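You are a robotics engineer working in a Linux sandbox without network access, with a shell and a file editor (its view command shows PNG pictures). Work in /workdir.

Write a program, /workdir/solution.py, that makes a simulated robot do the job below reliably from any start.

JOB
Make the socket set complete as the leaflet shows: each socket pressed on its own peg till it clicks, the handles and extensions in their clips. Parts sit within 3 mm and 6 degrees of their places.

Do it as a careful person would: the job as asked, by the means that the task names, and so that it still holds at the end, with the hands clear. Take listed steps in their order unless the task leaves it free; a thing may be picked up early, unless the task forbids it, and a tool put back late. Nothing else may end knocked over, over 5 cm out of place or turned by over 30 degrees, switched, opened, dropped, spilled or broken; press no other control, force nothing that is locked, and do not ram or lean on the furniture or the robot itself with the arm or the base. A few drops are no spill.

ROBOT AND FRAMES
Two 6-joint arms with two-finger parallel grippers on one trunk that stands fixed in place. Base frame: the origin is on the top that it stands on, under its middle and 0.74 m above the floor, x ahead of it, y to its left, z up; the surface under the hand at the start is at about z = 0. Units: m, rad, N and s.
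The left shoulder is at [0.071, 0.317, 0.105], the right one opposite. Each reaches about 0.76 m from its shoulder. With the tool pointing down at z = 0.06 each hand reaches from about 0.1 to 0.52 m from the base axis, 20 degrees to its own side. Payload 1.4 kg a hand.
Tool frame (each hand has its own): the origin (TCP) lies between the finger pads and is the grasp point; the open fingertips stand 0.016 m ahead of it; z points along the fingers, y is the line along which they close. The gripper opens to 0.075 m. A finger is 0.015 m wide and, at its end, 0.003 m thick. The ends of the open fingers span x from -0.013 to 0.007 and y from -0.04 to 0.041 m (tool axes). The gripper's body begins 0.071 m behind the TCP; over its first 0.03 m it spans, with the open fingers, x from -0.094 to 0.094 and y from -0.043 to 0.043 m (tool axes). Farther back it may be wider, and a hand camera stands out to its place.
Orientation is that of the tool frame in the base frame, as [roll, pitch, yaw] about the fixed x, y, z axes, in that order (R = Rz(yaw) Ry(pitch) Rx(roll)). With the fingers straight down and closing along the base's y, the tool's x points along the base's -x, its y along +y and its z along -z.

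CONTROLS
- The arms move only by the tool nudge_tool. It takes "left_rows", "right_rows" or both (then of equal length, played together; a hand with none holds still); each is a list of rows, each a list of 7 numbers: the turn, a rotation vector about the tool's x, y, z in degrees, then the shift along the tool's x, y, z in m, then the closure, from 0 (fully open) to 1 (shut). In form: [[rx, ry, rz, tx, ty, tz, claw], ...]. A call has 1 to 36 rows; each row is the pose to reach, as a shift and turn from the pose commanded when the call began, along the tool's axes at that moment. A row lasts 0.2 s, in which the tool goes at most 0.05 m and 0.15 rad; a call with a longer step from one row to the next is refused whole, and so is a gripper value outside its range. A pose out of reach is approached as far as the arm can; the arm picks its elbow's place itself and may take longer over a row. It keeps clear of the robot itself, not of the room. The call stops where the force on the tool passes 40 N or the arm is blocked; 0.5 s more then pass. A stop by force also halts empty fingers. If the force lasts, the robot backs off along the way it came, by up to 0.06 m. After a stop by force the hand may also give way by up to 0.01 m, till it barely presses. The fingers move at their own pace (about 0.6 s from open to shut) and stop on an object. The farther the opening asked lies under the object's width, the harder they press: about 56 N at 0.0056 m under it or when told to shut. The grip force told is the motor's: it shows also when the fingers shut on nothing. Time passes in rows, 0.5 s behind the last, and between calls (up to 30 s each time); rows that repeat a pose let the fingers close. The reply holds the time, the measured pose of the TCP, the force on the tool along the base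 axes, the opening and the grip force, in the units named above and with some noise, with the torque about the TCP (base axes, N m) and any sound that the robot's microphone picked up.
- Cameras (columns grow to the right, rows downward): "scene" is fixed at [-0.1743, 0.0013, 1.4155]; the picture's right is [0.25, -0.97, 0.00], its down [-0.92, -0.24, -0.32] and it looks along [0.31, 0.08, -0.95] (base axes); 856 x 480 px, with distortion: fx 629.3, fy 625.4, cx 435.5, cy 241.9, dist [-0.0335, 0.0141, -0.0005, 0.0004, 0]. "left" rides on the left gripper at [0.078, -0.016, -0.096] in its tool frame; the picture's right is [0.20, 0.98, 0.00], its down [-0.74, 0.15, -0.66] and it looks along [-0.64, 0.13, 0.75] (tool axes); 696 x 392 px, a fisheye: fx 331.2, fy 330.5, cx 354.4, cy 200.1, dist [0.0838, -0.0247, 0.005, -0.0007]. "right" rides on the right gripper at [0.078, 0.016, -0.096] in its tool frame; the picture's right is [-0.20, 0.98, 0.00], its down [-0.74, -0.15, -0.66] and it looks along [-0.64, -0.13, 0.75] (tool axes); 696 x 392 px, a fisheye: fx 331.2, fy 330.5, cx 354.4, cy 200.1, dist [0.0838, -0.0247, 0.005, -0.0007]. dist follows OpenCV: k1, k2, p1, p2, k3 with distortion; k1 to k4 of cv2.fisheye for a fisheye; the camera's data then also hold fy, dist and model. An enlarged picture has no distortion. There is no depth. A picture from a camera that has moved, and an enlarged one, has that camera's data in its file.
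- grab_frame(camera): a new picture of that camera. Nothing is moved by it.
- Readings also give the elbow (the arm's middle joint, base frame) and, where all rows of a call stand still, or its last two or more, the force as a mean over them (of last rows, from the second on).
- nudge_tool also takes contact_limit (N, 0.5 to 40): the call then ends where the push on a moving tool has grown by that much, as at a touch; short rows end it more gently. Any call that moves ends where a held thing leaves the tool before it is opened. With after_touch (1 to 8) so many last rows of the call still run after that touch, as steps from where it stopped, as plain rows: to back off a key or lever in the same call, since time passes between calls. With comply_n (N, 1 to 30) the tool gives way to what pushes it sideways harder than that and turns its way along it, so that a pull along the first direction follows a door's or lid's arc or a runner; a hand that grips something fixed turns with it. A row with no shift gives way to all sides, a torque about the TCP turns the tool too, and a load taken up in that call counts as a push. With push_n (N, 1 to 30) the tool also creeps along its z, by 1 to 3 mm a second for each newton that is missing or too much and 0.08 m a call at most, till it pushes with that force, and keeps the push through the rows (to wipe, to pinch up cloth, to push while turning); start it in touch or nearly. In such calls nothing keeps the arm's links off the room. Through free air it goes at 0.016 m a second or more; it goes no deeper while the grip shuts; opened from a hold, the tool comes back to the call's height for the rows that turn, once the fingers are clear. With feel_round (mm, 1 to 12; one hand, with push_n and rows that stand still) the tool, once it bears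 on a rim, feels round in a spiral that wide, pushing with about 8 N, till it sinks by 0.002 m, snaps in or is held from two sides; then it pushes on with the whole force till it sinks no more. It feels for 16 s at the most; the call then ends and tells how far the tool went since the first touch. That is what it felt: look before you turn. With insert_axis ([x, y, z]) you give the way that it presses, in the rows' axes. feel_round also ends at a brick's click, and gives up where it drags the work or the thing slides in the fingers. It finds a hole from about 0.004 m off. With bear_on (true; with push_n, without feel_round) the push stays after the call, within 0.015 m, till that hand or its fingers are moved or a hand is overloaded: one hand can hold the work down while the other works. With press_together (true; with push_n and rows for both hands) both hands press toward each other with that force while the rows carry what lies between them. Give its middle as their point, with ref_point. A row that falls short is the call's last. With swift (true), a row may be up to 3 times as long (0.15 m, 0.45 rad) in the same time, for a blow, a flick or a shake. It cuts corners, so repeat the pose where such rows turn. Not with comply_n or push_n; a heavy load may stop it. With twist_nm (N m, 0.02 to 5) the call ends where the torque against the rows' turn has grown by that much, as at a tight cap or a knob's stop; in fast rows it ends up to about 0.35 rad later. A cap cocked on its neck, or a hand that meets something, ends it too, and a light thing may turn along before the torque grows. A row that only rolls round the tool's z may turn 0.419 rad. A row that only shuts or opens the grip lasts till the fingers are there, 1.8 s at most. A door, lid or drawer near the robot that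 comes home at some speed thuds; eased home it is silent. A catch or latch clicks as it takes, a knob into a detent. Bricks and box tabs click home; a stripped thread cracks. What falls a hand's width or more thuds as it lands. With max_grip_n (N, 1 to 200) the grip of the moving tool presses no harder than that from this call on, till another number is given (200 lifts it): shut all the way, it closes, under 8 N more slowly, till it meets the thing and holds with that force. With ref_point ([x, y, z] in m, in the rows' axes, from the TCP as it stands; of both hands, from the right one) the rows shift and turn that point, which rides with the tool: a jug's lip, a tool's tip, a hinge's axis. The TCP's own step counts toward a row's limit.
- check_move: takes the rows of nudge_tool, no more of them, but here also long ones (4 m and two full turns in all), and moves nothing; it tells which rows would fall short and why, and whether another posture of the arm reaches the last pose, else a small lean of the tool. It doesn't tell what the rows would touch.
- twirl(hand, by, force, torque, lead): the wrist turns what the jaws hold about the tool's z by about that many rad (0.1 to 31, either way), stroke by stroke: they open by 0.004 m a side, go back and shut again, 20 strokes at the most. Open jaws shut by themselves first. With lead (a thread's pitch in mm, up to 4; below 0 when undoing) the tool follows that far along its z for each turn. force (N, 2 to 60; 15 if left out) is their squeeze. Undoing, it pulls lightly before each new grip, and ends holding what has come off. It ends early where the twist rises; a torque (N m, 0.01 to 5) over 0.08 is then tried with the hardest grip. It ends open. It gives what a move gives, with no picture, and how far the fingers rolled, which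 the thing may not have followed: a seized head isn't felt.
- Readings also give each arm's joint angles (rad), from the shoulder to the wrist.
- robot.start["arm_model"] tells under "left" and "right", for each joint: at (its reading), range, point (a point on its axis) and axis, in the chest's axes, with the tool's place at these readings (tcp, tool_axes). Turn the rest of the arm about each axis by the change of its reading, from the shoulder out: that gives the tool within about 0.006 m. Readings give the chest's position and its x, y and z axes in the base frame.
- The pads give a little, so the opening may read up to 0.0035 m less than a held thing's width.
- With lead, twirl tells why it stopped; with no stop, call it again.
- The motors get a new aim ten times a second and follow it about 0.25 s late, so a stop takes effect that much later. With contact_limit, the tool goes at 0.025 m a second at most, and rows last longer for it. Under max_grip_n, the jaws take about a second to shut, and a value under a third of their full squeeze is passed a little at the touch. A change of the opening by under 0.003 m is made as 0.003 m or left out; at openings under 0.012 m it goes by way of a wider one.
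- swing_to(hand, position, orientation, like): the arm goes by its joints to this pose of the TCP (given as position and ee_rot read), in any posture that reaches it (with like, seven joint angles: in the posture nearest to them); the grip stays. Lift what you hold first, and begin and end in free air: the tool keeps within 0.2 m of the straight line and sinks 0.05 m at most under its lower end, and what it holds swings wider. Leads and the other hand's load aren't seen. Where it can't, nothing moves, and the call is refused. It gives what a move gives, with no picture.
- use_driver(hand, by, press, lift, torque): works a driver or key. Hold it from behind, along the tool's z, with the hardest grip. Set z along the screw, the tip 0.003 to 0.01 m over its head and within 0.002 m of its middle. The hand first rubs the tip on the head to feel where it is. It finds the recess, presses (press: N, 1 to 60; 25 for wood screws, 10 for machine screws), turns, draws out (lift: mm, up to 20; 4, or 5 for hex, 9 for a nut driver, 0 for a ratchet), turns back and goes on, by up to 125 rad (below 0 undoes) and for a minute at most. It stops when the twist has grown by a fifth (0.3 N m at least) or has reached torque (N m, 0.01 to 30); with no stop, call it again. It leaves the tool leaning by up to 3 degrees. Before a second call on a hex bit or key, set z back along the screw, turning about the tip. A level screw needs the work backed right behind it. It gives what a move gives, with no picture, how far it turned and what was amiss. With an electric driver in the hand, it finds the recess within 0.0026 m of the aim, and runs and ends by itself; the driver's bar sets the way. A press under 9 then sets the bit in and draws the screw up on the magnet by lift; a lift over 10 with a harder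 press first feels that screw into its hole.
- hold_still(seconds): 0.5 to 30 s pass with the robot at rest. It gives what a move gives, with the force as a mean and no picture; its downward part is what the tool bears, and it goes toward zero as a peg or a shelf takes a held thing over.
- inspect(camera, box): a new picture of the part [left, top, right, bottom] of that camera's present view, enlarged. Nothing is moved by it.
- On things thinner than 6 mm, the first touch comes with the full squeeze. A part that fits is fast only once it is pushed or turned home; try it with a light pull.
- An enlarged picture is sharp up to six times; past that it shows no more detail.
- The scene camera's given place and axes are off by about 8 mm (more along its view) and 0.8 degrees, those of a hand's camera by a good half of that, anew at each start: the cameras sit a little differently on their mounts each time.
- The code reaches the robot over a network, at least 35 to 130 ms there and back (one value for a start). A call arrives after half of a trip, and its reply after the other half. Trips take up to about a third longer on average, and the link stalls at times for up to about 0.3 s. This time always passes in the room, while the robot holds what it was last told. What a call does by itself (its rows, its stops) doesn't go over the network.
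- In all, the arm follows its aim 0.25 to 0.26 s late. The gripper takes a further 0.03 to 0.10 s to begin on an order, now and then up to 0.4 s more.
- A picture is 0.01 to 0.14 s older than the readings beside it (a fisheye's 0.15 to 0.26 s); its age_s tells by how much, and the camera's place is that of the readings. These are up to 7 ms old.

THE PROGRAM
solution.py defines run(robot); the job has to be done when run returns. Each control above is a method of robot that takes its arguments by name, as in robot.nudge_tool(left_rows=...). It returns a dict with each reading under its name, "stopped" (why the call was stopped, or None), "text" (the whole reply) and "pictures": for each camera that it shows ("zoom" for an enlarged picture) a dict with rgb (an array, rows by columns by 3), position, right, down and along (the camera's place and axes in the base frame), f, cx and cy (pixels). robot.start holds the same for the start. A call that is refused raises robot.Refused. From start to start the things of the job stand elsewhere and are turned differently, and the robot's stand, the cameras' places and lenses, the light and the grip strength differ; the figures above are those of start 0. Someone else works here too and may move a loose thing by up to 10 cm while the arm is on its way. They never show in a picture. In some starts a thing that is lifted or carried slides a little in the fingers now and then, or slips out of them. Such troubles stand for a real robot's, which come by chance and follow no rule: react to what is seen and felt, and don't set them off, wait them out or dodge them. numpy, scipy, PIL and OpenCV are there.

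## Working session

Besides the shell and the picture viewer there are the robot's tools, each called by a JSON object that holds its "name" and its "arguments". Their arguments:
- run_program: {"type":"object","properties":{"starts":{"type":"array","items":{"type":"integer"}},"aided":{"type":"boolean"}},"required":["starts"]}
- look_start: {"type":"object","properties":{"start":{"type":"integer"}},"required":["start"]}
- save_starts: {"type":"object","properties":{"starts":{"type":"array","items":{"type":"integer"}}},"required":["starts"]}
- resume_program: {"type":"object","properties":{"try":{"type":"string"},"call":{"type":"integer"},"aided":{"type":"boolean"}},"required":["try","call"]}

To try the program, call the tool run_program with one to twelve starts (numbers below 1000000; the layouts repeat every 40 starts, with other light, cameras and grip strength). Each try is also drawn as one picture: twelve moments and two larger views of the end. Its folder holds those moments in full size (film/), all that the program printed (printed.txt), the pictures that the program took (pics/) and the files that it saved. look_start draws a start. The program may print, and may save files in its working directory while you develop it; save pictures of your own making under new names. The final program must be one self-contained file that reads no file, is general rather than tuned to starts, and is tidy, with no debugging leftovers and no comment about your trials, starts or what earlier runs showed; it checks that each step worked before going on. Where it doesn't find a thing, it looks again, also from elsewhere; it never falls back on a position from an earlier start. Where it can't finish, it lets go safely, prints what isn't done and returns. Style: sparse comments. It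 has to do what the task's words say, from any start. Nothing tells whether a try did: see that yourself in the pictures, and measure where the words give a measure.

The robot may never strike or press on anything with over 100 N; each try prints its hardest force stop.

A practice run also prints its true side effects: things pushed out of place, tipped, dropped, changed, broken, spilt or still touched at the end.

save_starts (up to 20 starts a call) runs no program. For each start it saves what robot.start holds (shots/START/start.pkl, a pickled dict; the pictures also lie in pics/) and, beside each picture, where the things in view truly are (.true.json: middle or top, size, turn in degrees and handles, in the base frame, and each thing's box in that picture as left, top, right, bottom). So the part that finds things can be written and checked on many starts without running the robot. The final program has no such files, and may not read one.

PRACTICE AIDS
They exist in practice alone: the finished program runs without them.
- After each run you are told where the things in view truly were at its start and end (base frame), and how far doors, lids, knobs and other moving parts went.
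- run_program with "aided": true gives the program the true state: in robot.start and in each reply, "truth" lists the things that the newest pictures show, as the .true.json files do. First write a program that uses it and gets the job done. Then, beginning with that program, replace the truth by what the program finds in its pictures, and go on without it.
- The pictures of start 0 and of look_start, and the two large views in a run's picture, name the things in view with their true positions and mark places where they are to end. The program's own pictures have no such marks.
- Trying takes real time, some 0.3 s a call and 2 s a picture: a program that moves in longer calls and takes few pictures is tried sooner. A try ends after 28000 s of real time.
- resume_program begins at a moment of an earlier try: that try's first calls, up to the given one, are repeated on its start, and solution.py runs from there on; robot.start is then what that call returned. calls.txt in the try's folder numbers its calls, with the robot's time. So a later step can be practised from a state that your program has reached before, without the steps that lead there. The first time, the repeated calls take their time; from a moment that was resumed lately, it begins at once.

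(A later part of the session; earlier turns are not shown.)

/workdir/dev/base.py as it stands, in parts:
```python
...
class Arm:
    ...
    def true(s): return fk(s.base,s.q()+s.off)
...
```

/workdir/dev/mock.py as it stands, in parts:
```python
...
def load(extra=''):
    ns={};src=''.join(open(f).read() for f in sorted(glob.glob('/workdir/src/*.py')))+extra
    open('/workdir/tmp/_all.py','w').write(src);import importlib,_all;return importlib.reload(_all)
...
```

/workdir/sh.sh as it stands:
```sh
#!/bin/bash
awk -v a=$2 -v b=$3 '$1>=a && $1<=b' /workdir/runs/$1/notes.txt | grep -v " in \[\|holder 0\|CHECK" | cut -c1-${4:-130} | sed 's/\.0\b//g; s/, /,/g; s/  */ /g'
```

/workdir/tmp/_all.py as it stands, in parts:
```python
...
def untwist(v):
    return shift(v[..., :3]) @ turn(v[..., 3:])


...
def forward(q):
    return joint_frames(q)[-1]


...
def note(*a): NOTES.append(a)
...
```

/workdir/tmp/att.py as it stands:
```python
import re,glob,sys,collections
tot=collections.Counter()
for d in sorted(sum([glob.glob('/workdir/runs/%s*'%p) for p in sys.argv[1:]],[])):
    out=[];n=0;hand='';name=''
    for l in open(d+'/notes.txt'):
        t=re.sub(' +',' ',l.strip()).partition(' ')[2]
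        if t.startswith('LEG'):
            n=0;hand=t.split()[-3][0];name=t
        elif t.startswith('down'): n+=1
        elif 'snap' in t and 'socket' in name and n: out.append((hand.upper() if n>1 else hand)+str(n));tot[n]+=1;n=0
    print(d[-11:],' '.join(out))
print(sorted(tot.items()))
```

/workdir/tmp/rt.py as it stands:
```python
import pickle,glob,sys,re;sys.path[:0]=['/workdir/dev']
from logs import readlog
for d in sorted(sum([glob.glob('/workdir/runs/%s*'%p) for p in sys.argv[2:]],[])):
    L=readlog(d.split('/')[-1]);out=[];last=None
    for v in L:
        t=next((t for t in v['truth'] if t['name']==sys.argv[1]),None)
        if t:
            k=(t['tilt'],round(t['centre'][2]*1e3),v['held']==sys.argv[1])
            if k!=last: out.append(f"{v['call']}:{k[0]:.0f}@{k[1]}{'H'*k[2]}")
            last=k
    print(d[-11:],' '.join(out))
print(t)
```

{"name": "run_program", "arguments": {"starts": [113,74,75,77,78,79], "aided": true}}

```text
start 113: the program ran to its end; ended at 1146 s after 593 calls; force stops 0; side effects: none; picture: runs/054_start113/film.png
truly, at the start (base frame, m): socket holder middle [0.267, 0.081, 0.018], turned -85.0 degrees; ratchet handle middle [0.305, 0.546, 0.017], turned 2.0 degrees; short extension middle [0.426, -0.207, 0.01], turned -97.0 degrees; long extension middle [0.312, -0.335, 0.009], turned 0.0 degrees; spinner handle middle [0.483, 0.327, 0.013], turned -108.0 degrees; red-banded socket middle [0.154, 0.337, 0.021], turned -78.0 degrees; orange-banded socket middle [0.115, -0.16, 0.021], turned 26.0 degrees; yellow-banded socket middle [0.221, 0.313, 0.021], turned 80.0 degrees; green-banded socket middle [0.281, -0.234, 0.021], turned 95.0 degrees; teal-banded socket middle [0.453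, 0.485, 0.019], turned -106.0 degrees; blue-banded socket middle [0.178, -0.164, 0.019], turned -95.0 degrees; purple-banded socket middle [0.24, 0.48, 0.019], turned -5.0 degrees; pink-banded socket middle [0.371, -0.164, 0.019], turned 126.0 degrees; brown-banded socket middle [0.309, 0.415, 0.019], turned -20.0 degrees; white-banded socket middle [0.181, -0.256, 0.019], turned -55.0 degrees; black-banded socket middle [0.196, 0.447, 0.019], turned 127.0 degrees
truly, at the end (base frame, m): socket holder middle [0.267, 0.081, 0.018], turned -85.0 degrees; ratchet handle middle [0.223, 0.134, 0.036], turned -85.0 degrees; short extension middle [0.241, -0.045, 0.031], turned -85.0 degrees; long extension middle [0.175, 0.162, 0.031], turned -85.0 degrees; spinner handle middle [0.192, -0.014, 0.031], turned -85.0 degrees; red-banded socket middle [0.331, 0.238, 0.033], turned 123.0 degrees; orange-banded socket middle [0.336, 0.184, 0.033], turned 68.0 degrees; yellow-banded socket middle [0.341, 0.134, 0.033], turned 2.0 degrees; green-banded socket middle [0.345, 0.087, 0.033], turned 85.0 degrees; teal-banded socket middle [0.349, 0.044, 0.031], turned 176.0 degrees; blue-banded socket middle [0.352, 0.004, 0.031], turned -44.0 degrees; purple-banded socket middle [0.356, -0.032, 0.031], turned -122.0 degrees; pink-banded socket middle [0.359, -0.066, 0.031], turned 179.0 degrees; brown-banded socket middle [0.267, 0.233, 0.031], turned -58.0 degrees; white-banded socket middle [0.271, 0.19, 0.031], turned 98.0 degrees; black-banded socket middle [0.275, 0.147, 0.031], turned 61.0 degrees
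The set is complete.
real 854 calls 593

start 74: the program ran to its end; ended at 1183 s after 646 calls; force stops 0; side effects: none; picture: runs/054_start74/film.png
truly, at the start (base frame, m): socket holder middle [0.334, 0.094, 0.018], turned -88.0 degrees; ratchet handle middle [0.247, 0.527, 0.017], turned -5.0 degrees; short extension middle [0.459, -0.265, 0.01], turned -99.0 degrees; long extension middle [0.283, -0.389, 0.009], turned -27.0 degrees; spinner handle middle [0.466, 0.419, 0.013], turned -84.0 degrees; red-banded socket middle [0.152, 0.29, 0.021], turned -88.0 degrees; orange-banded socket middle [0.16, -0.304, 0.021], turned -18.0 degrees; yellow-banded socket middle [0.275, 0.387, 0.021], turned 65.0 degrees; green-banded socket middle [0.272, -0.232, 0.021], turned 74.0 degrees; teal-banded socket middle [0.4, 0.385, 0.019], turned -152.0 degrees; blue-banded socket middle [0.153, -0.158, 0.019], turned -78.0 degrees; purple-banded socket middle [0.13, 0.378, 0.019], turned 13.0 degrees; pink-banded socket middle [0.341, -0.173, 0.019], turned 136.0 degrees; brown-banded socket middle [0.202, 0.436, 0.019], turned -56.0 degrees; white-banded socket middle [0.29, -0.164, 0.019], turned -60.0 degrees; black-banded socket middle [0.341, 0.467, 0.019], turned 90.0 degrees
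truly, at the end (base frame, m): socket holder middle [0.334, 0.094, 0.018], turned -88.0 degrees; ratchet handle middle [0.294, 0.149, 0.036], turned -88.0 degrees; short extension middle [0.301, -0.031, 0.031], turned -87.0 degrees; long extension middle [0.247, 0.18, 0.031], turned -88.0 degrees; spinner handle middle [0.254, 0.002, 0.031], turned -87.0 degrees; red-banded socket middle [0.406, 0.248, 0.033], turned -133.0 degrees; orange-banded socket middle [0.408, 0.194, 0.033], turned 52.0 degrees; yellow-banded socket middle [0.41, 0.144, 0.033], turned -14.0 degrees; green-banded socket middle [0.413, 0.097, 0.033], turned 117.0 degrees; teal-banded socket middle [0.414, 0.053, 0.031], turned 139.0 degrees; blue-banded socket middle [0.415, 0.013, 0.031], turned -28.0 degrees; purple-banded socket middle [0.417, -0.023, 0.031], turned -129.0 degrees; pink-banded socket middle [0.418, -0.057, 0.031], turned -174.0 degrees; brown-banded socket middle [0.342, 0.247, 0.031], turned -105.0 degrees; white-banded socket middle [0.344, 0.203, 0.031], turned -5.0 degrees; black-banded socket middle [0.346, 0.16, 0.031], turned 30.0 degrees
The set is complete.
real 922 calls 646

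start 75: the program ran to its end; ended at 1190 s after 612 calls; force stops 0; side effects: none; picture: runs/054_start75/film.png
truly, at the start (base frame, m): socket holder middle [0.302, -0.211, 0.018], turned -95.0 degrees; ratchet handle middle [0.335, 0.252, 0.017], turned -19.0 degrees; short extension middle [0.41, -0.486, 0.01], turned -87.0 degrees; long extension middle [0.245, -0.654, 0.009], turned -6.0 degrees; spinner handle middle [0.431, 0.092, 0.013], turned -97.0 degrees; red-banded socket middle [0.089, -0.08, 0.021], turned -121.0 degrees; orange-banded socket middle [0.109, -0.498, 0.021], turned -9.0 degrees; yellow-banded socket middle [0.193, 0.023, 0.021], turned 84.0 degrees; green-banded socket middle [0.283, -0.531, 0.021], turned 58.0 degrees; teal-banded socket middle [0.346, 0.149, 0.019], turned -141.0 degrees; purple-banded socket middle [0.137, 0.058, 0.019], turned -18.0 degrees; pink-banded socket middle [0.232, -0.436, 0.019], turned 119.0 degrees; brown-banded socket middle [0.242, 0.144, 0.019], turned -71.0 degrees; white-banded socket middle [0.12, -0.435, 0.019], turned -84.0 degrees; black-banded socket middle [0.175, 0.172, 0.019], turned 96.0 degrees; grey-banded socket middle [0.167, -0.518, 0.019], turned 121.0 degrees
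truly, at the end (base frame, m): socket holder middle [0.302, -0.211, 0.018], turned -95.0 degrees; ratchet handle middle [0.268, -0.152, 0.036], turned -95.0 degrees; short extension middle [0.255, -0.33, 0.031], turned -95.0 degrees; long extension middle [0.225, -0.115, 0.031], turned -95.0 degrees; spinner handle middle [0.211, -0.291, 0.031], turned -95.0 degrees; red-banded socket middle [0.392, -0.067, 0.033], turned -170.0 degrees; orange-banded socket middle [0.387, -0.121, 0.033], turned 122.0 degrees; yellow-banded socket middle [0.383, -0.171, 0.033], turned 75.0 degrees; green-banded socket middle [0.38, -0.218, 0.033], turned 160.0 degrees; teal-banded socket middle [0.376, -0.261, 0.031], turned -111.0 degrees; blue-banded socket middle [0.373, -0.301, 0.031], turned -155.0 degrees; purple-banded socket middle [0.37, -0.337, 0.031], turned -178.0 degrees; pink-banded socket middle [0.367, -0.371, 0.031], turned 81.0 degrees; brown-banded socket middle [0.328, -0.061, 0.031], turned -146.0 degrees; white-banded socket middle [0.324, -0.104, 0.031], turned 38.0 degrees; black-banded socket middle [0.321, -0.147, 0.031], turned 55.0 degrees
The set is complete.
real 917 calls 612

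start 77: the program ran to its end; ended at 1140 s after 608 calls; force stops 0; side effects: none; picture: runs/054_start77/film.png
truly, at the start (base frame, m): socket holder middle [0.265, 0.179, 0.018], turned -84.0 degrees; ratchet handle middle [0.382, 0.617, 0.017], turned -2.0 degrees; short extension middle [0.493, -0.14, 0.01], turned -93.0 degrees; long extension middle [0.393, -0.247, 0.009], turned -16.0 degrees; spinner handle middle [0.411, 0.484, 0.013], turned -94.0 degrees; red-banded socket middle [0.186, 0.422, 0.021], turned -81.0 degrees; orange-banded socket middle [0.139, -0.189, 0.021], turned 14.0 degrees; yellow-banded socket middle [0.285, 0.488, 0.021], turned 65.0 degrees; green-banded socket middle [0.286, -0.132, 0.021], turned 82.0 degrees; teal-banded socket middle [0.349, 0.556, 0.019], turned -125.0 degrees; blue-banded socket middle [0.208, -0.06, 0.019], turned -113.0 degrees; purple-banded socket middle [0.083, 0.476, 0.019], turned -30.0 degrees; pink-banded socket middle [0.356, -0.048, 0.019], turned 144.0 degrees; brown-banded socket middle [0.205, 0.482, 0.019], turned -22.0 degrees; white-banded socket middle [0.117, -0.118, 0.019], turned -79.0 degrees; black-banded socket middle [0.196, 0.564, 0.019], turned 101.0 degrees
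truly, at the end (base frame, m): socket holder middle [0.265, 0.179, 0.018], turned -84.0 degrees; ratchet handle middle [0.22, 0.231, 0.036], turned -84.0 degrees; short extension middle [0.24, 0.052, 0.031], turned -84.0 degrees; long extension middle [0.171, 0.259, 0.031], turned -84.0 degrees; spinner handle middle [0.191, 0.084, 0.031], turned -84.0 degrees; red-banded socket middle [0.326, 0.338, 0.033], turned -96.0 degrees; orange-banded socket middle [0.332, 0.284, 0.033], turned 85.0 degrees; yellow-banded socket middle [0.337, 0.234, 0.033], turned 21.0 degrees; green-banded socket middle [0.342, 0.188, 0.033], turned 86.0 degrees; teal-banded socket middle [0.347, 0.144, 0.031], turned 148.0 degrees; blue-banded socket middle [0.351, 0.105, 0.031], turned -99.0 degrees; purple-banded socket middle [0.355, 0.068, 0.031], turned 163.0 degrees; pink-banded socket middle [0.359, 0.034, 0.031], turned 139.0 degrees; brown-banded socket middle [0.262, 0.332, 0.031], turned -49.0 degrees; white-banded socket middle [0.267, 0.289, 0.031], turned 35.0 degrees; black-banded socket middle [0.272, 0.246, 0.031], turned 24.0 degrees
The set is complete.
real 877 calls 608

start 78: the program ran to its end; ended at 1237 s after 689 calls; force stops 0; side effects: none; picture: runs/054_start78/film.png
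truly, at the start (base frame, m): socket holder middle [0.336, -0.012, 0.018], turned -86.0 degrees; ratchet handle middle [0.371, 0.458, 0.017], turned -14.0 degrees; short extension middle [0.386, -0.345, 0.01], turned -71.0 degrees; long extension middle [0.273, -0.448, 0.009], turned -7.0 degrees; spinner handle middle [0.455, 0.3, 0.013], turned -87.0 degrees; red-banded socket middle [0.144, 0.189, 0.021], turned -60.0 degrees; orange-banded socket middle [0.13, -0.396, 0.021], turned -7.0 degrees; yellow-banded socket middle [0.216, 0.225, 0.021], turned 62.0 degrees; green-banded socket middle [0.293, -0.32, 0.021], turned 70.0 degrees; teal-banded socket middle [0.294, 0.251, 0.019], turned -119.0 degrees; blue-banded socket middle [0.12, -0.144, 0.019], turned -107.0 degrees; purple-banded socket middle [0.17, 0.326, 0.019], turned -15.0 degrees; pink-banded socket middle [0.406, -0.239, 0.019], turned 139.0 degrees; brown-banded socket middle [0.158, 0.271, 0.019], turned -51.0 degrees; white-banded socket middle [0.189, -0.29, 0.019], turned -79.0 degrees; black-banded socket middle [0.281, 0.333, 0.019], turned 80.0 degrees
truly, at the end (base frame, m): socket holder middle [0.336, -0.012, 0.018], turned -86.0 degrees; ratchet handle middle [0.293, 0.041, 0.036], turned -86.0 degrees; short extension middle [0.306, -0.137, 0.031], turned -86.0 degrees; long extension middle [0.246, 0.071, 0.031], turned -86.0 degrees; spinner handle middle [0.258, -0.104, 0.031], turned -86.0 degrees; red-banded socket middle [0.404, 0.143, 0.033], turned -72.0 degrees; orange-banded socket middle [0.407, 0.089, 0.033], turned 30.0 degrees; yellow-banded socket middle [0.41, 0.039, 0.033], turned 8.0 degrees; green-banded socket middle [0.413, -0.008, 0.033], turned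 138.0 degrees; teal-banded socket middle [0.416, -0.051, 0.031], turned 150.0 degrees; blue-banded socket middle [0.419, -0.091, 0.031], turned -70.0 degrees; purple-banded socket middle [0.421, -0.128, 0.031], turned -131.0 degrees; pink-banded socket middle [0.424, -0.162, 0.031], turned -152.0 degrees; brown-banded socket middle [0.34, 0.14, 0.031], turned 177.0 degrees; white-banded socket middle [0.342, 0.097, 0.031], turned -102.0 degrees; black-banded socket middle [0.345, 0.054, 0.031], turned 38.0 degrees
The set is complete.
real 957 calls 689

start 79: the program ran to its end; ended at 1614 s after 794 calls; force stops 0; side effects: none; picture: runs/054_start79/film.png
truly, at the start (base frame, m): socket holder middle [0.277, 0.181, 0.018], turned -86.0 degrees; ratchet handle middle [0.254, 0.625, 0.017], turned -5.0 degrees; short extension middle [0.415, -0.131, 0.01], turned -107.0 degrees; long extension middle [0.431, -0.262, 0.009], turned -13.0 degrees; spinner handle middle [0.495, 0.502, 0.013], turned -72.0 degrees; red-banded socket middle [0.137, 0.42, 0.021], turned -71.0 degrees; orange-banded socket middle [0.143, -0.087, 0.021], turned 12.0 degrees; yellow-banded socket middle [0.204, 0.433, 0.021], turned 84.0 degrees; green-banded socket middle [0.284, -0.114, 0.021], turned 89.0 degrees; teal-banded socket middle [0.398, 0.524, 0.019], turned -123.0 degrees; blue-banded socket middle [0.115, -0.025, 0.019], turned -115.0 degrees; purple-banded socket middle [0.132, 0.556, 0.019], turned -11.0 degrees; pink-banded socket middle [0.335, -0.057, 0.019], turned -171.0 degrees; brown-banded socket middle [0.189, 0.498, 0.019], turned -53.0 degrees; white-banded socket middle [0.173, -0.143, 0.019], turned -33.0 degrees; black-banded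 socket middle [0.313, 0.537, 0.019], turned 109.0 degrees
truly, at the end (base frame, m): socket holder middle [0.277, 0.181, 0.018], turned -86.0 degrees; ratchet handle middle [0.235, 0.235, 0.036], turned -86.0 degrees; short extension middle [0.246, 0.056, 0.031], turned -86.0 degrees; long extension middle [0.188, 0.265, 0.031], turned -87.0 degrees; spinner handle middle [0.199, 0.089, 0.031], turned -86.0 degrees; red-banded socket middle [0.345, 0.336, 0.033], turned -77.0 degrees; orange-banded socket middle [0.349, 0.283, 0.033], turned 48.0 degrees; yellow-banded socket middle [0.352, 0.232, 0.033], turned -12.0 degrees; green-banded socket middle [0.355, 0.185, 0.033], turned 137.0 degrees; teal-banded socket middle [0.357, 0.142, 0.031], turned 149.0 degrees; blue-banded socket middle [0.36, 0.102, 0.031], turned -92.0 degrees; purple-banded socket middle [0.362, 0.066, 0.031], turned -141.0 degrees; pink-banded socket middle [0.364, 0.032, 0.031], turned 173.0 degrees; brown-banded socket middle [0.281, 0.334, 0.031], turned -101.0 degrees; white-banded socket middle [0.284, 0.29, 0.031], turned 61.0 degrees; black-banded socket middle [0.287, 0.247, 0.031], turned 60.0 degrees
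The set is complete.
real 1255 calls 794
```

```bash
cd /workdir && ./ev.sh 054 && python tmp/att.py 054 | tail -12 && python tmp/rt.py "ratchet handle" 054 | tail -8
```

```text
== 054_start113
140 T orange socket gone; 161 id orange 8.26; 466 retry2 deep blue
== 054_start74
122 T red socket has shifted in fingers; 125 stopped in row 5 (left hand): the held thing left the tool; the comman; 143 id red 8.57; 160 LEG orange socket right 10.77 rest; 215 T green socket gone; 235 id green 6.29; 265 retry2 green; 519 retry2 deep blue
== 054_start75
286 T brown socket has shifted in fingers; 311 id brown 8.2; 379 retry2 black; 470 retry2 deep blue
== 054_start77
133 LEG orange socket right 14.16 rest; 136 the right forearm leant on something, up to 18 N; 138 the right forearm leant on something, up to 18 N; 141 the right forearm leant on something, up to 7 N; 142 the right forearm leant on something, up to 7 N; 237 retry2 blue; 245 retry3 blue; 320 T black socket gone; 336 id black 8.69; 361 T missed grey socket; 385 id grey 7.89
== 054_start78
143 T orange socket has shifted in fingers; 166 id orange 8.8; 236 T teal socket gone; 256 id teal 8.12; 286 retry2 teal; 308 LEG purple socket left 13.29 rest; 524 retry2 deep green; 535 retry3 deep green
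== 054_start79
142 stopped in row 8 (left hand): the held thing left the tool; the comman; 142 T slip left hand; 163 id orange 8.78; 199 T green socket gone; 221 id green 7.77; 370 T missed grey socket; 394 LEG deep yellow socket left 13.33 rest; 407 LEG grey socket left 8.5 rest; 413 stopped in row 4 (left hand): the held thing left the tool; the comman; 413 T slip left hand; 437 LEG grey socket right 8.54 rest; 466 LEG grey socket right 9.1 rest; 495 LEG grey socket right 9.51 rest; 524 LEG grey socket right -0.57 rest; 553 id grey 8.62; 577 stopped in row 5 (left hand): the held thing left the tool; the comman; 577 T slip left hand; 598 id deep red 7.77
54_start113 l1 l1 l1 r1 l1 r1 l1 r1 l1 r1 l1 r1 l1 r1 l1 L2
054_start74 l1 l1 l1 R2 l1 r1 l1 r1 l1 l1 l1 r1 l1 l1 l1 L2
054_start75 r1 r1 r1 r1 r1 r1 r1 r1 r1 r1 L2 r1 r1 r1 r1 R2
054_start77 l1 l1 l1 l1 l1 L3 l1 l1 l1 l1 l1 l1 l1 l1 l1 l1
054_start78 l1 l1 l1 r1 L2 r1 r1 r1 l1 r1 l1 r1 r1 r1 L3 l1
054_start79 l1 l1 l1 r1 l1 l1 l1 l1 l1 l1 l1 l1 l1 r1 l1 l1
[(1, 88), (2, 6), (3, 2)]
54_start113 6:1@17 502:1@54H 514:1@36 584:3@36
054_start74 6:1@17 555:4@54H 568:8@36 641:4@36
054_start75 6:1@17 505:1@52H 520:1@36 607:3@36
054_start77 6:1@17 511:1@56H 521:2@36 554:3@36
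054_start78 6:1@17 596:1@54H 609:0@36 632:1@36 684:6@36
054_start79 6:1@17 709:1@54H 721:0@36 789:3@36
{'name': 'ratchet handle', 'centre': [0.235, 0.235, 0.036], 'size': [0.23, 0.036, 0.036], 'yaw': -86.0, 'tilt': 3, 'foot_top_z': [0.017, 0.055]}
```

View /workdir/runs/054_start79/film.png

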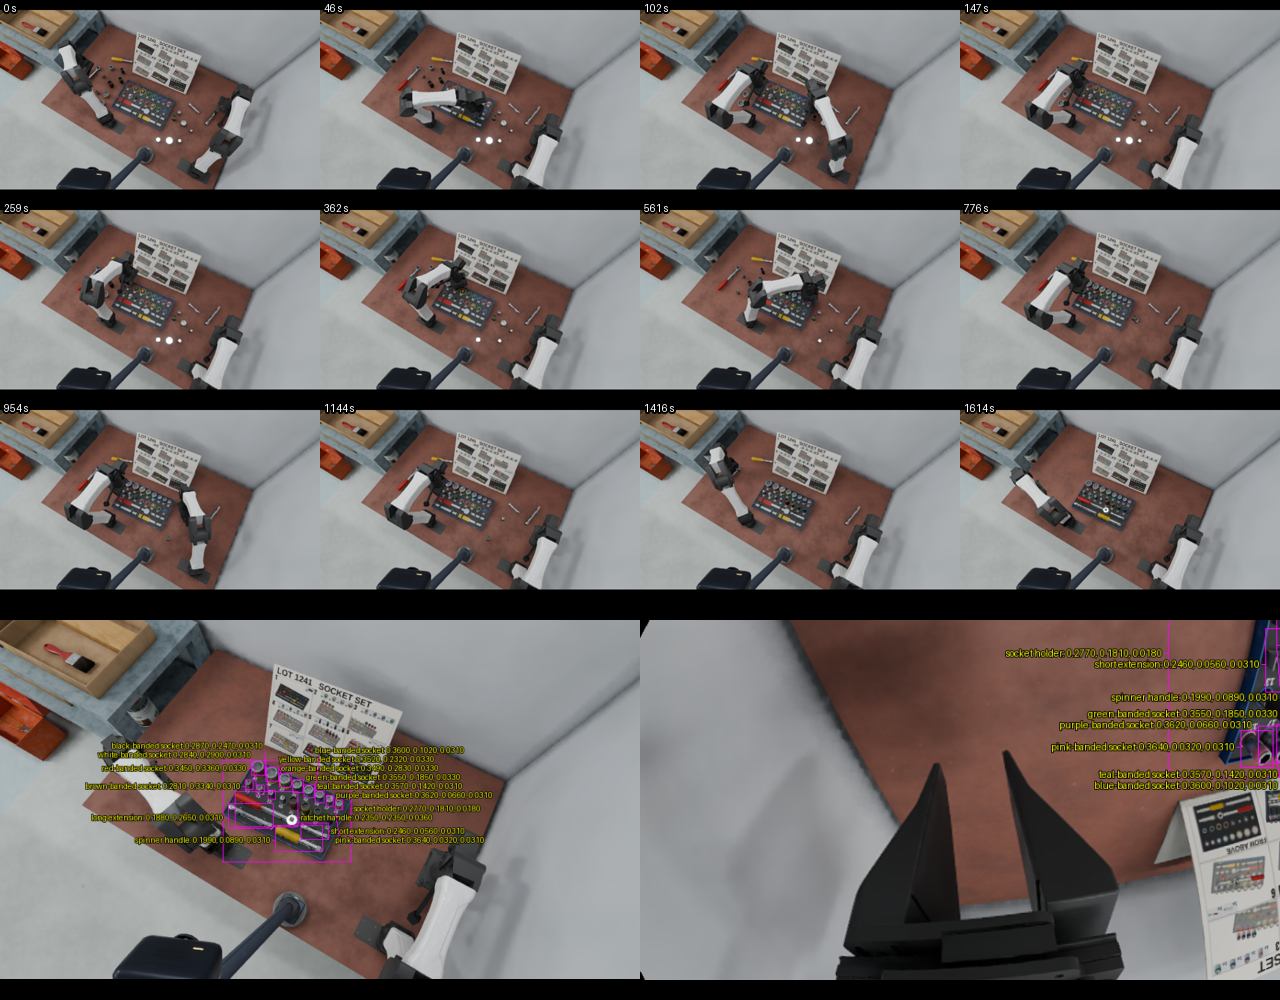

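```bash
cd /workdir && ./sh.sh runs/054_start77 130 150; sed -n 132,146p runs/054_start77/calls.txt | cut -c1-250; ls runs/054_start77 runs/054_start77/film; grep -l "leant" runs/*/notes.txt; grep -h "leant" runs/*/notes.txt | head -30
```

```text
132 283.6 s nudge_tool
133 285.1 s nudge_tool
134 290.6 s nudge_tool
135 291.4 s swing_to
136 294.6 s nudge_tool
137 294.7 s grab_frame
138 296.4 s nudge_tool
139 297.6 s nudge_tool
140 299.0 s nudge_tool
141 300.6 s nudge_tool
142 304.1 s nudge_tool
143 305.7 s nudge_tool
144 306.9 s nudge_tool
145 308.3 s nudge_tool
146 309.9 s nudge_tool
runs/054_start77:
calls.txt
ck_117.pkl
ck_133.pkl
ck_165.pkl
ck_181.pkl
ck_198.pkl
ck_214.pkl
ck_249.pkl
ck_267.pkl
ck_283.pkl
ck_301.pkl
ck_318.pkl
ck_354.pkl
ck_405.pkl
ck_424.pkl
ck_441.pkl
ck_457.pkl
ck_474.pkl
ck_498.pkl
ck_521.pkl
ck_554.pkl
ck_590.pkl
film
film.png
log.pkl
moves.pkl
notes.txt
pics
printed.txt
solution.py

runs/054_start77/film:
00_0s.png
01_48s.png
02_82s.png
03_126s.png
04_182s.png
05_280s.png
06_352s.png
07_490s.png
08_678s.png
09_886s.png
10_983s.png
11_1140s.png
runs/037_start86/notes.txt
runs/054_start77/notes.txt
205     TEXT nudge_tool the right forearm leant on something, up to 12 N | stopped in row 6 (right hand): the arm was blocked; the commanded pose is now the measured one
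207     TEXT nudge_tool the right forearm leant on something, up to 8 N
248     TEXT nudge_tool the right forearm leant on something, up to 15 N | stopped in row 5 (right hand): the arm was blocked; the commanded pose is now the measured one
378     TEXT nudge_tool the right forearm leant on something, up to 8 N
380     TEXT nudge_tool the right forearm leant on something, up to 9 N
454     TEXT nudge_tool the right forearm leant on something, up to 16 N | stopped in row 9 (right hand): the arm was blocked (forearm on something outside); the commanded pose is now the measured one
633     TEXT nudge_tool the right forearm leant on something, up to 12 N | stopped in row 5 (right hand): the arm was blocked; the commanded pose is now the measured one
635     TEXT nudge_tool the right forearm leant on something, up to 12 N | stopped in row 13 (right hand): the arm was blocked (forearm on something outside); the commanded pose is now the measured one
796     TEXT nudge_tool the right forearm leant on something, up to 11 N
798     TEXT nudge_tool the right forearm leant on something, up to 9 N
986     TEXT nudge_tool the right forearm leant on something, up to 5 N
1002     TEXT nudge_tool the right forearm leant on something, up to 12 N | stopped in row 11 (right hand): the arm was blocked; the commanded pose is now the measured one
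136     TEXT nudge_tool the right forearm leant on something, up to 18 N
138     TEXT nudge_tool the right forearm leant on something, up to 18 N
141     TEXT nudge_tool the right forearm leant on something, up to 7 N
142     TEXT nudge_tool the right forearm leant on something, up to 7 Nawk: fatal: cannot open file `/workdir/runs/runs/054_start77/notes.txt' for reading: No such file or directory
```

```bash
cd /workdir && cat dev/dbg.py; cat tmp/vw.py
```

```text
import pickle,time,traceback,os,re
LOG=[];SHOW=False;NOTES=open('notes.txt','w');CALLS=[0]
def note(*a,show=False):
    s=' '.join(x if isinstance(x,str) else str(np.round(np.asarray(x,float),2 if np.ndim(x)==0 else 1).tolist()) for x in a)
    NOTES.write(f'{CALLS[0]} {s}\n');NOTES.flush()
    if show: print(s)
class Counted:
    def __init__(s,r): s._r=r
    def __getattr__(s,k):
        v=getattr(s._r,k)
        if k in('start','Refused'): return v
        def f(**kw):
            CALLS[0]+=1
            if CALLS[0]>1500: raise KeyboardInterrupt('call cap')
            r=v(**kw)
            t=r['text'];heard=[l for l in t.split('\n') if not re.match('(left_|right_|time|chest|truth|\\s*$)',l) and 'stops so far' not in l and 'joints allow' not in l]
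            if 'truth' in r: TRUTH[:]=r['truth']
            if heard and k not in('grab_frame','inspect'): note('    TEXT',k,' | '.join(heard)[:600])
            return r
        return f
_look=Arm.look
def _l(self,box=None):
    v=_look(self,box);flush()
    LOG.append(dict(call=CALLS[0],hand=self.hand,png=cv2.imencode('.png',v.rgb)[1],lens=v.lens,pose=v.pose,tool=v.tool,joints=v.joints,gain=v.gain,opening=v.opening,
        truth=list(TRUTH),held=self.held and self.held.name,hold=self.hold,zoom=box is not None,holder=JOB[0].world.holder if JOB else None,parts={p.name:(p.pose,p.seated) for p in JOB[0].world.parts} if JOB else None))
    return v
Arm.look=_l
JOB=[];TRUTH=[];MOVES=[]
_send=Arm.send
def _s(self,aims,opening=None):
    a0,q0=self.aim.copy(),self.joints
    try: _send(self,aims,opening)
    finally: MOVES.append(dict(call=CALLS[0],hand=self.hand,a0=a0,q0=q0,a=self.aim.copy(),q=self.joints,F=self.reading('ft_force'),M=self.reading('ft_torque'),held=self.held and self.held.name,hold=self.hold,base=self.read_base,edges=self.edges.copy(),sag=self.sag(self.joints)))
Arm.send=_s
def checkpoint(job,name):
    r=job.robot;job.robot=None
    st=dict(arms=[{k:v for k,v in a.__dict__.items() if k not in('robot','reply','lens','held')}|dict(lens=dict(a.lens.__dict__,rgb=None),held=a.held and a.held.name) for a in job.arms],
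        world={k:v for k,v in job.world.__dict__.items() if k not in('arms','parts')},parts={p.name:(p.pose,p.seated) for p in job.world.parts},calls=CALLS[0])
    job.robot=r;pickle.dump(st,open(f'ck_{CALLS[0]}.pkl','wb'));note('CHECKPOINT',name,str(CALLS[0]))
def restore(robot,path):
    st=pickle.load(open(path,'rb'));job=Job.__new__(Job);job.robot=robot;job.arms=[];job.rng=np.random.default_rng(1);job.views=[]
    for d in st['arms']:
        a=Arm.__new__(Arm);a.__dict__.update(d);l=View.__new__(View);l.__dict__.update(d['lens']);a.lens=l;a.aim_known=False;a.__dict__.setdefault('edges',np.array([-Arm.FRICTION,Arm.FRICTION]));a.robot=robot;a.reply=robot.start;job.arms.append(a)
    job.world=World(job.arms);job.world.__dict__.update(st['world']);CALLS[0]=st['calls']
    for p in job.world.parts:
        p.pose,p.seated=st['parts'][p.name]
        for a in job.arms:
            if a.held==p.name: a.held=p
    JOB[:]=[job];return job
def flush():
    with open('log.pkl','ab') as f:
        while LOG: pickle.dump([LOG.pop(0)],f)
def save():
    import resource;flush();pickle.dump(MOVES,open('moves.pkl','wb'));note('RSS',resource.getrusage(0).ru_maxrss/1e3)

def true_of(part):
    return next((t for t in TRUTH if t['name'] in(part.name,part.name.replace(' socket','-banded socket'))),None)
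def compare(job,part,pose):
    t=true_of(part);H=next((t for t in TRUTH if 'holder' in t['name']),None)
    if H: compare.H=shift(np.array(H['centre'])*[1,1,0])@about(Z,H['yaw']*DEG)
    c=Z*part.length/2;mine=at(inv(job.world.holder)@pose,c)-at(part.home,c)
    if t and hasattr(compare,'H'): note('   VS est',mine/MM,'true',(at(inv(compare.H),t['centre'])-at(part.home,c))/MM,'tilt',t['tilt'],'yaw',t['yaw'])
    else: note('   VS est',mine/MM)
def state(job,arm,tag):
    part=arm.held;T=inv(job.world.holder)@arm.pose@arm.hold
    note('   '+tag,(T-part.home)[:3,3]/MM,T[2,2]/DEG,T[1,2]/DEG)
"""vw.py RUN NAME call,call,... [half]: crops about the part's estimate, with its axis."""
from sys import path,argv;path[:0]=['/workdir/dev']
from drops import *
M=load('\ndef note(*a): pass');from _all import *
ims=[];p=part(M,argv[2]);V=logviews(M,argv[1],calls=[int(c) for c in argv[3].split(',')]);half=float(argv[4]) if len(argv)>4 else .07
P=[v.parts[p.name][0] for v in V];last=next((T for T in P if T is not None),V[0].holder@p.home)
for v,T in zip(V,P):
    last=last if T is None else T
    im,proj=crop(v,at(last,Z*p.length/2),half,380)
    if T is not None: dots(im,proj(apply(T,np.outer(np.linspace(0,p.length,7),Z))),(0,255,0),2)
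    cv2.putText(im,str(v.call),(4,16),0,.5,(255,255,0));ims.append(im)
sheet(ims,min(len(ims),4),380)
```

```bash
cd /workdir && ./sh.sh 054_start77 130 150; python - <<'EOF'
import pickle,sys,numpy as np
sys.path[:0]=['dev']
from drops import *
M=load('\ndef note(*a): pass')
from _all import *
np.set_printoptions(precision=3,suppress=True,linewidth=200)
ck=pickle.load(open('runs/054_start77/ck_133.pkl','rb'))
print(ck['world'])
for a in ck['arms']: print(a['hand'],a['errors'],a['read_base'][:3,3], (a['read_base']@untwist(a['errors'][:6]))[:3,3])
mv=pickle.load(open('runs/054_start77/moves.pkl','rb'))
for m in mv:
    if 134<=m['call']<=146: print(m['call'],m['hand'],m['a'],m['q']-m['a'],m['F'], (m['base']@forward(m['q']))[:3,3])
EOF
ls runs/054_start77/pics | head -100 | tail -50
```

```text
130 TEXT nudge_tool heard: snap
130 push 14 [-1.1,-0,0.9] [0.2,0,13.6]
133 LEG orange socket right 14.16 rest
136 TEXT nudge_tool the right forearm leant on something,up to 18 N
137 spot orange socket 0.8 0 [0,0.6,0]
137 VS est [448.6,-242.7,-12] true [449.6,-241.8,-12] tilt 0 yaw 14
138 TEXT nudge_tool the right forearm leant on something,up to 18 N
140 width right -1.3 [-1.1,0.5,-0.4] [-0,-170,-0]
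141 TEXT nudge_tool the right forearm leant on something,up to 7 N
142 TEXT nudge_tool the right forearm leant on something,up to 7 N
146 LEG orange socket left 14.16 home
150 spot orange socket 0.8 0 [-1.3,-4.4,0]
150 VS est [306.9,-227.3,-12] true [305.3,-227.6,-12] tilt 0 yaw 51
{'holder': array([[ 0.072,  0.997,  0.   ,  0.267],
       [-0.997,  0.072,  0.   ,  0.174],
       [ 0.   ,  0.   ,  1.   ,  0.   ],
       [ 0.   ,  0.   ,  0.   ,  1.   ]]), 'table_middle': array([0.267, 0.174, 0.   ]), 'leaflet': array([[-0.12 ,  0.993,  0.   ,  0.492],
       [-0.993, -0.12 ,  0.   ,  0.298],
       [ 0.   ,  0.   ,  1.   ,  0.   ],
       [ 0.   ,  0.   ,  0.   ,  1.   ]])}
left [ 0.014  0.005 -0.006  0.004 -0.025 -0.025 -0.001  0.016 -0.007  0.037  0.037 -0.035 -0.001 -0.002 -0.003  0.002  0.001  0.002] [0.06  0.3   0.105] [0.074 0.305 0.099]
right [-0.017  0.006 -0.004 -0.006 -0.019 -0.027 -0.001  0.015 -0.012  0.005  0.029 -0.054  0.006  0.003 -0.015  0.008  0.005 -0.004] [ 0.06  -0.3    0.105] [ 0.043 -0.294  0.101]
134 left [-0.008 -0.341  1.973  1.407 -0.052  0.017] [ 0.009  0.011 -0.011 -0.014  0.012  0.015] [2.9, 2.5, 2.5] [0.227 0.308 0.156]
136 right [ 0.87  -0.575  2.392  1.152  0.046  0.544] [-0.032  0.013 -0.013  0.014 -0.012 -0.009] [10.8, -2.2, 2.7] [ 0.136 -0.19   0.083]
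138 right [ 0.887 -0.53   2.507  1.027  0.048  0.551] [-0.009 -0.007 -0.015  0.011 -0.009 -0.01 ] [1.6, -2.2, 3.3] [ 0.132 -0.187  0.052]
139 right [ 0.852 -0.556  2.545  0.984  0.048  0.552] [ 0.009  0.013 -0.015  0.012 -0.01  -0.011] [-0.1, 2.4, 1.1] [ 0.134 -0.188  0.043]
140 right [ 0.852 -0.556  2.545  0.984  0.048  0.552] [ 0.     0.007 -0.012  0.011 -0.013 -0.009] [-0.2, 5.8, 3.9] [ 0.135 -0.189  0.043]
141 right [ 0.836 -0.58   2.346  1.179  0.048  0.52 ] [-0.     0.021  0.032 -0.012 -0.013 -0.001] [-0.7, 2.7, -6.1] [ 0.136 -0.191  0.083]
142 right [ 1.253 -0.015  1.958  0.978 -0.045  0.164] [-0.008 -0.007  0.032  0.008  0.01   0.011] [-0.3, -5.8, -4.6] [ 0.132 -0.044  0.086]
143 right [ 1.23   0.013  2.1    0.846 -0.018  0.165] [ 0.008 -0.003 -0.011  0.017 -0.011  0.009] [-1.4, 1.4, -0.1] [ 0.134 -0.046  0.054]
144 right [ 1.229  0.024  2.133  0.8   -0.016  0.163] [ 0.007 -0.006 -0.017  0.034 -0.012  0.009] [-1.1, 2.6, 5.8] [ 0.135 -0.048  0.045]
145 right [ 1.229  0.024  2.133  0.8   -0.016  0.163] [ 0.005 -0.007 -0.01   0.008 -0.011  0.006] [-1.2, 1.6, 1.9] [ 0.137 -0.044  0.044]
146 right [ 1.225 -0.039  1.97   0.988 -0.016  0.157] [ 0.005  0.018  0.018 -0.012 -0.011  0.007] [-2.1, -0.1, -3.9] [ 0.139 -0.043  0.086]
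068_right.json
068_right.png
071_right.json
071_right.png
073_right.json
073_right.png
075_right.json
075_right.png
078_right.json
078_right.png
080_right.json
080_right.png
083_right.json
083_right.png
085_right.json
085_right.png
087_right.json
087_right.png
090_right.json
090_right.png
092_right.json
092_right.png
095_right.json
095_right.png
100_left.json
100_left.png
102_left.json
102_left.png
104_left.json
104_left.png
107_left.json
107_left.png
109_left.json
109_left.png
111_left.json
111_left.png
113_left.json
113_left.png
116_left.json
116_left.png
118_left.json
118_left.png
120_left.json
120_left.png
123_left.json
123_left.png
125_left.json
125_left.png
127_left.json
127_left.png
```

```bash
cd /workdir && grep -ln "wall\|0.615" dev/*.py tmp/*.py | head; ls dev; ls shots | wc -l; ls shots/37 shots/37/pics; python - <<'EOF'
import json
d=json.load(open('shots/37/pics/000_scene.true.json'))
print(type(d), (d if isinstance(d,list) else list(d.items()))[:3])
print(open('shots/37/pics/000_scene.json').read())
EOF
```

```text
tmp/_all.py
base.py
cam.py
data.py
dbg.py
drops.py
exp1.py
exp2.py
exp3.py
exp4.py
exp5.py
exp6.py
exp7.py
kin.py
lint.py
logs.py
mock.py
run_survey.py
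smoke.py
track.py
x1.py
x2.py
x3.py
x4.py
x5.py
x6.py
x7.py
x8.py
61
shots/37:
pics
start.pkl

shots/37/pics:
000_left.json
000_left.png
000_left.true.json
000_right.json
000_right.png
000_right.true.json
000_scene.json
000_scene.png
000_scene.true.json
<class 'dict'> [('time_s', 0.0), ('things', [{'name': 'socket holder', 'centre': [0.265, 0.179, 0.018], 'size': [0.37, 0.224, 0.035], 'yaw': -84.0, 'tilt': 0, 'foot_top_z': [0.0, 0.035], 'box': [288, 215, 500, 345]}, {'name': 'ratchet handle', 'centre': [0.382, 0.617, 0.017], 'size': [0.23, 0.036, 0.036], 'yaw': -2.0, 'tilt': 1, 'foot_top_z': [-0.004, 0.037], 'box': [167, 132, 209, 220]}, {'name': 'short extension', 'centre': [0.493, -0.14, 0.01], 'size': [0.09, 0.022, 0.022], 'yaw': -93.0, 'tilt': 15, 'foot_top_z': [-0.006, 0.025], 'box': [559, 180, 607, 199]}, {'name': 'long extension', 'centre': [0.393, -0.247, 0.009], 'size': [0.16, 0.022, 0.022], 'yaw': -16.0, 'tilt': 15, 'foot_top_z': [-0.006, 0.024], 'box': [617, 209, 652, 286]}, {'name': 'spinner handle', 'centre': [0.411, 0.484, 0.013], 'size': [0.16, 0.026, 0.026], 'yaw': -94.0, 'tilt': 15, 'foot_top_z': [-0.003, 0.029], 'box': [211, 168, 294, 194]}, {'name': 'red-banded socket', 'centre': [0.186, 0.422, 0.021], 'size': [0.044, 0.044, 0.042], 'yaw': -81.0, 'tilt': 0, 'foot_top_z': [0.0, 0.042], 'box': [239, 284, 268, 311]}, {'name': 'orange-banded socket', 'centre': [0.139, -0.189, 0.021], 'size': [0.042, 0.042, 0.042], 'yaw': 14.0, 'tilt': 0, 'foot_top_z': [0.0, 0.042], 'box': [586, 364, 613, 390]}, {'name': 'yellow-banded socket', 'centre': [0.285, 0.488, 0.021], 'size': [0.038, 0.038, 0.042], 'yaw': 65.0, 'tilt': 0, 'foot_top_z': [0.0, 0.042], 'box': [219, 228, 244, 253]}, {'name': 'green-banded socket', 'centre': [0.286, -0.132, 0.021], 'size': [0.034, 0.034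, 0.042], 'yaw': 82.0, 'tilt': 0, 'foot_top_z': [0.0, 0.042], 'box': [561, 279, 583, 302]}, {'name': 'teal-banded socket', 'centre': [0.349, 0.556, 0.019], 'size': [0.031, 0.031, 0.038], 'yaw': -125.0, 'tilt': 0, 'foot_top_z': [0.0, 0.038], 'box': [195, 193, 218, 216]}, {'name': 'blue-banded socket', 'centre': [0.208, -0.06, 0.019], 'size': [0.027, 0.027, 0.038], 'yaw': -113.0, 'tilt': 0, 'foot_top_z': [0.0, 0.038], 'box': [517, 318, 536, 337]}, {'name': 'purple-banded socket', 'centre': [0.083, 0.476, 0.019], 'size': [0.025, 0.025, 0.038], 'yaw': -30.0, 'tilt': 0, 'foot_top_z': [0.0, 0.038], 'box': [200, 342, 221, 359]}, {'name': 'pink-banded socket', 'centre': [0.356, -0.048, 0.019], 'size': [0.022, 0.022, 0.038], 'yaw': 144.0, 'tilt': 0, 'foot_top_z': [0.0, 0.038], 'box': [521, 239, 536, 257]}, {'name': 'brown-banded socket', 'centre': [0.205, 0.482, 0.019], 'size': [0.022, 0.022, 0.038], 'yaw': -22.0, 'tilt': 0, 'foot_top_z': [0.0, 0.038], 'box': [223, 276, 234, 287]}, {'name': 'white-banded socket', 'centre': [0.117, -0.118, 0.019], 'size': [0.022, 0.022, 0.038], 'yaw': -79.0, 'tilt': 0, 'foot_top_z': [0.0, 0.038], 'box': [547, 377, 563, 392]}, {'name': 'black-banded socket', 'centre': [0.196, 0.564, 0.019], 'size': [0.022, 0.022, 0.038], 'yaw': 101.0, 'tilt': 0, 'foot_top_z': [0.0, 0.038]}])]
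{"position": [-0.031, 0.0732, 1.0978], "right": [0.1467, -0.9892, 0.0], "down": [-0.9338, -0.1385, -0.3299], "along": [0.3263, 0.0484, -0.944], "f": 629.3, "cx": 435.5, "cy": 241.9, "fy": 625.4, "dist": [-0.0335, 0.0141, -0.0005, 0.0004, 0], "model": "radial", "age_s": 0.062}
```

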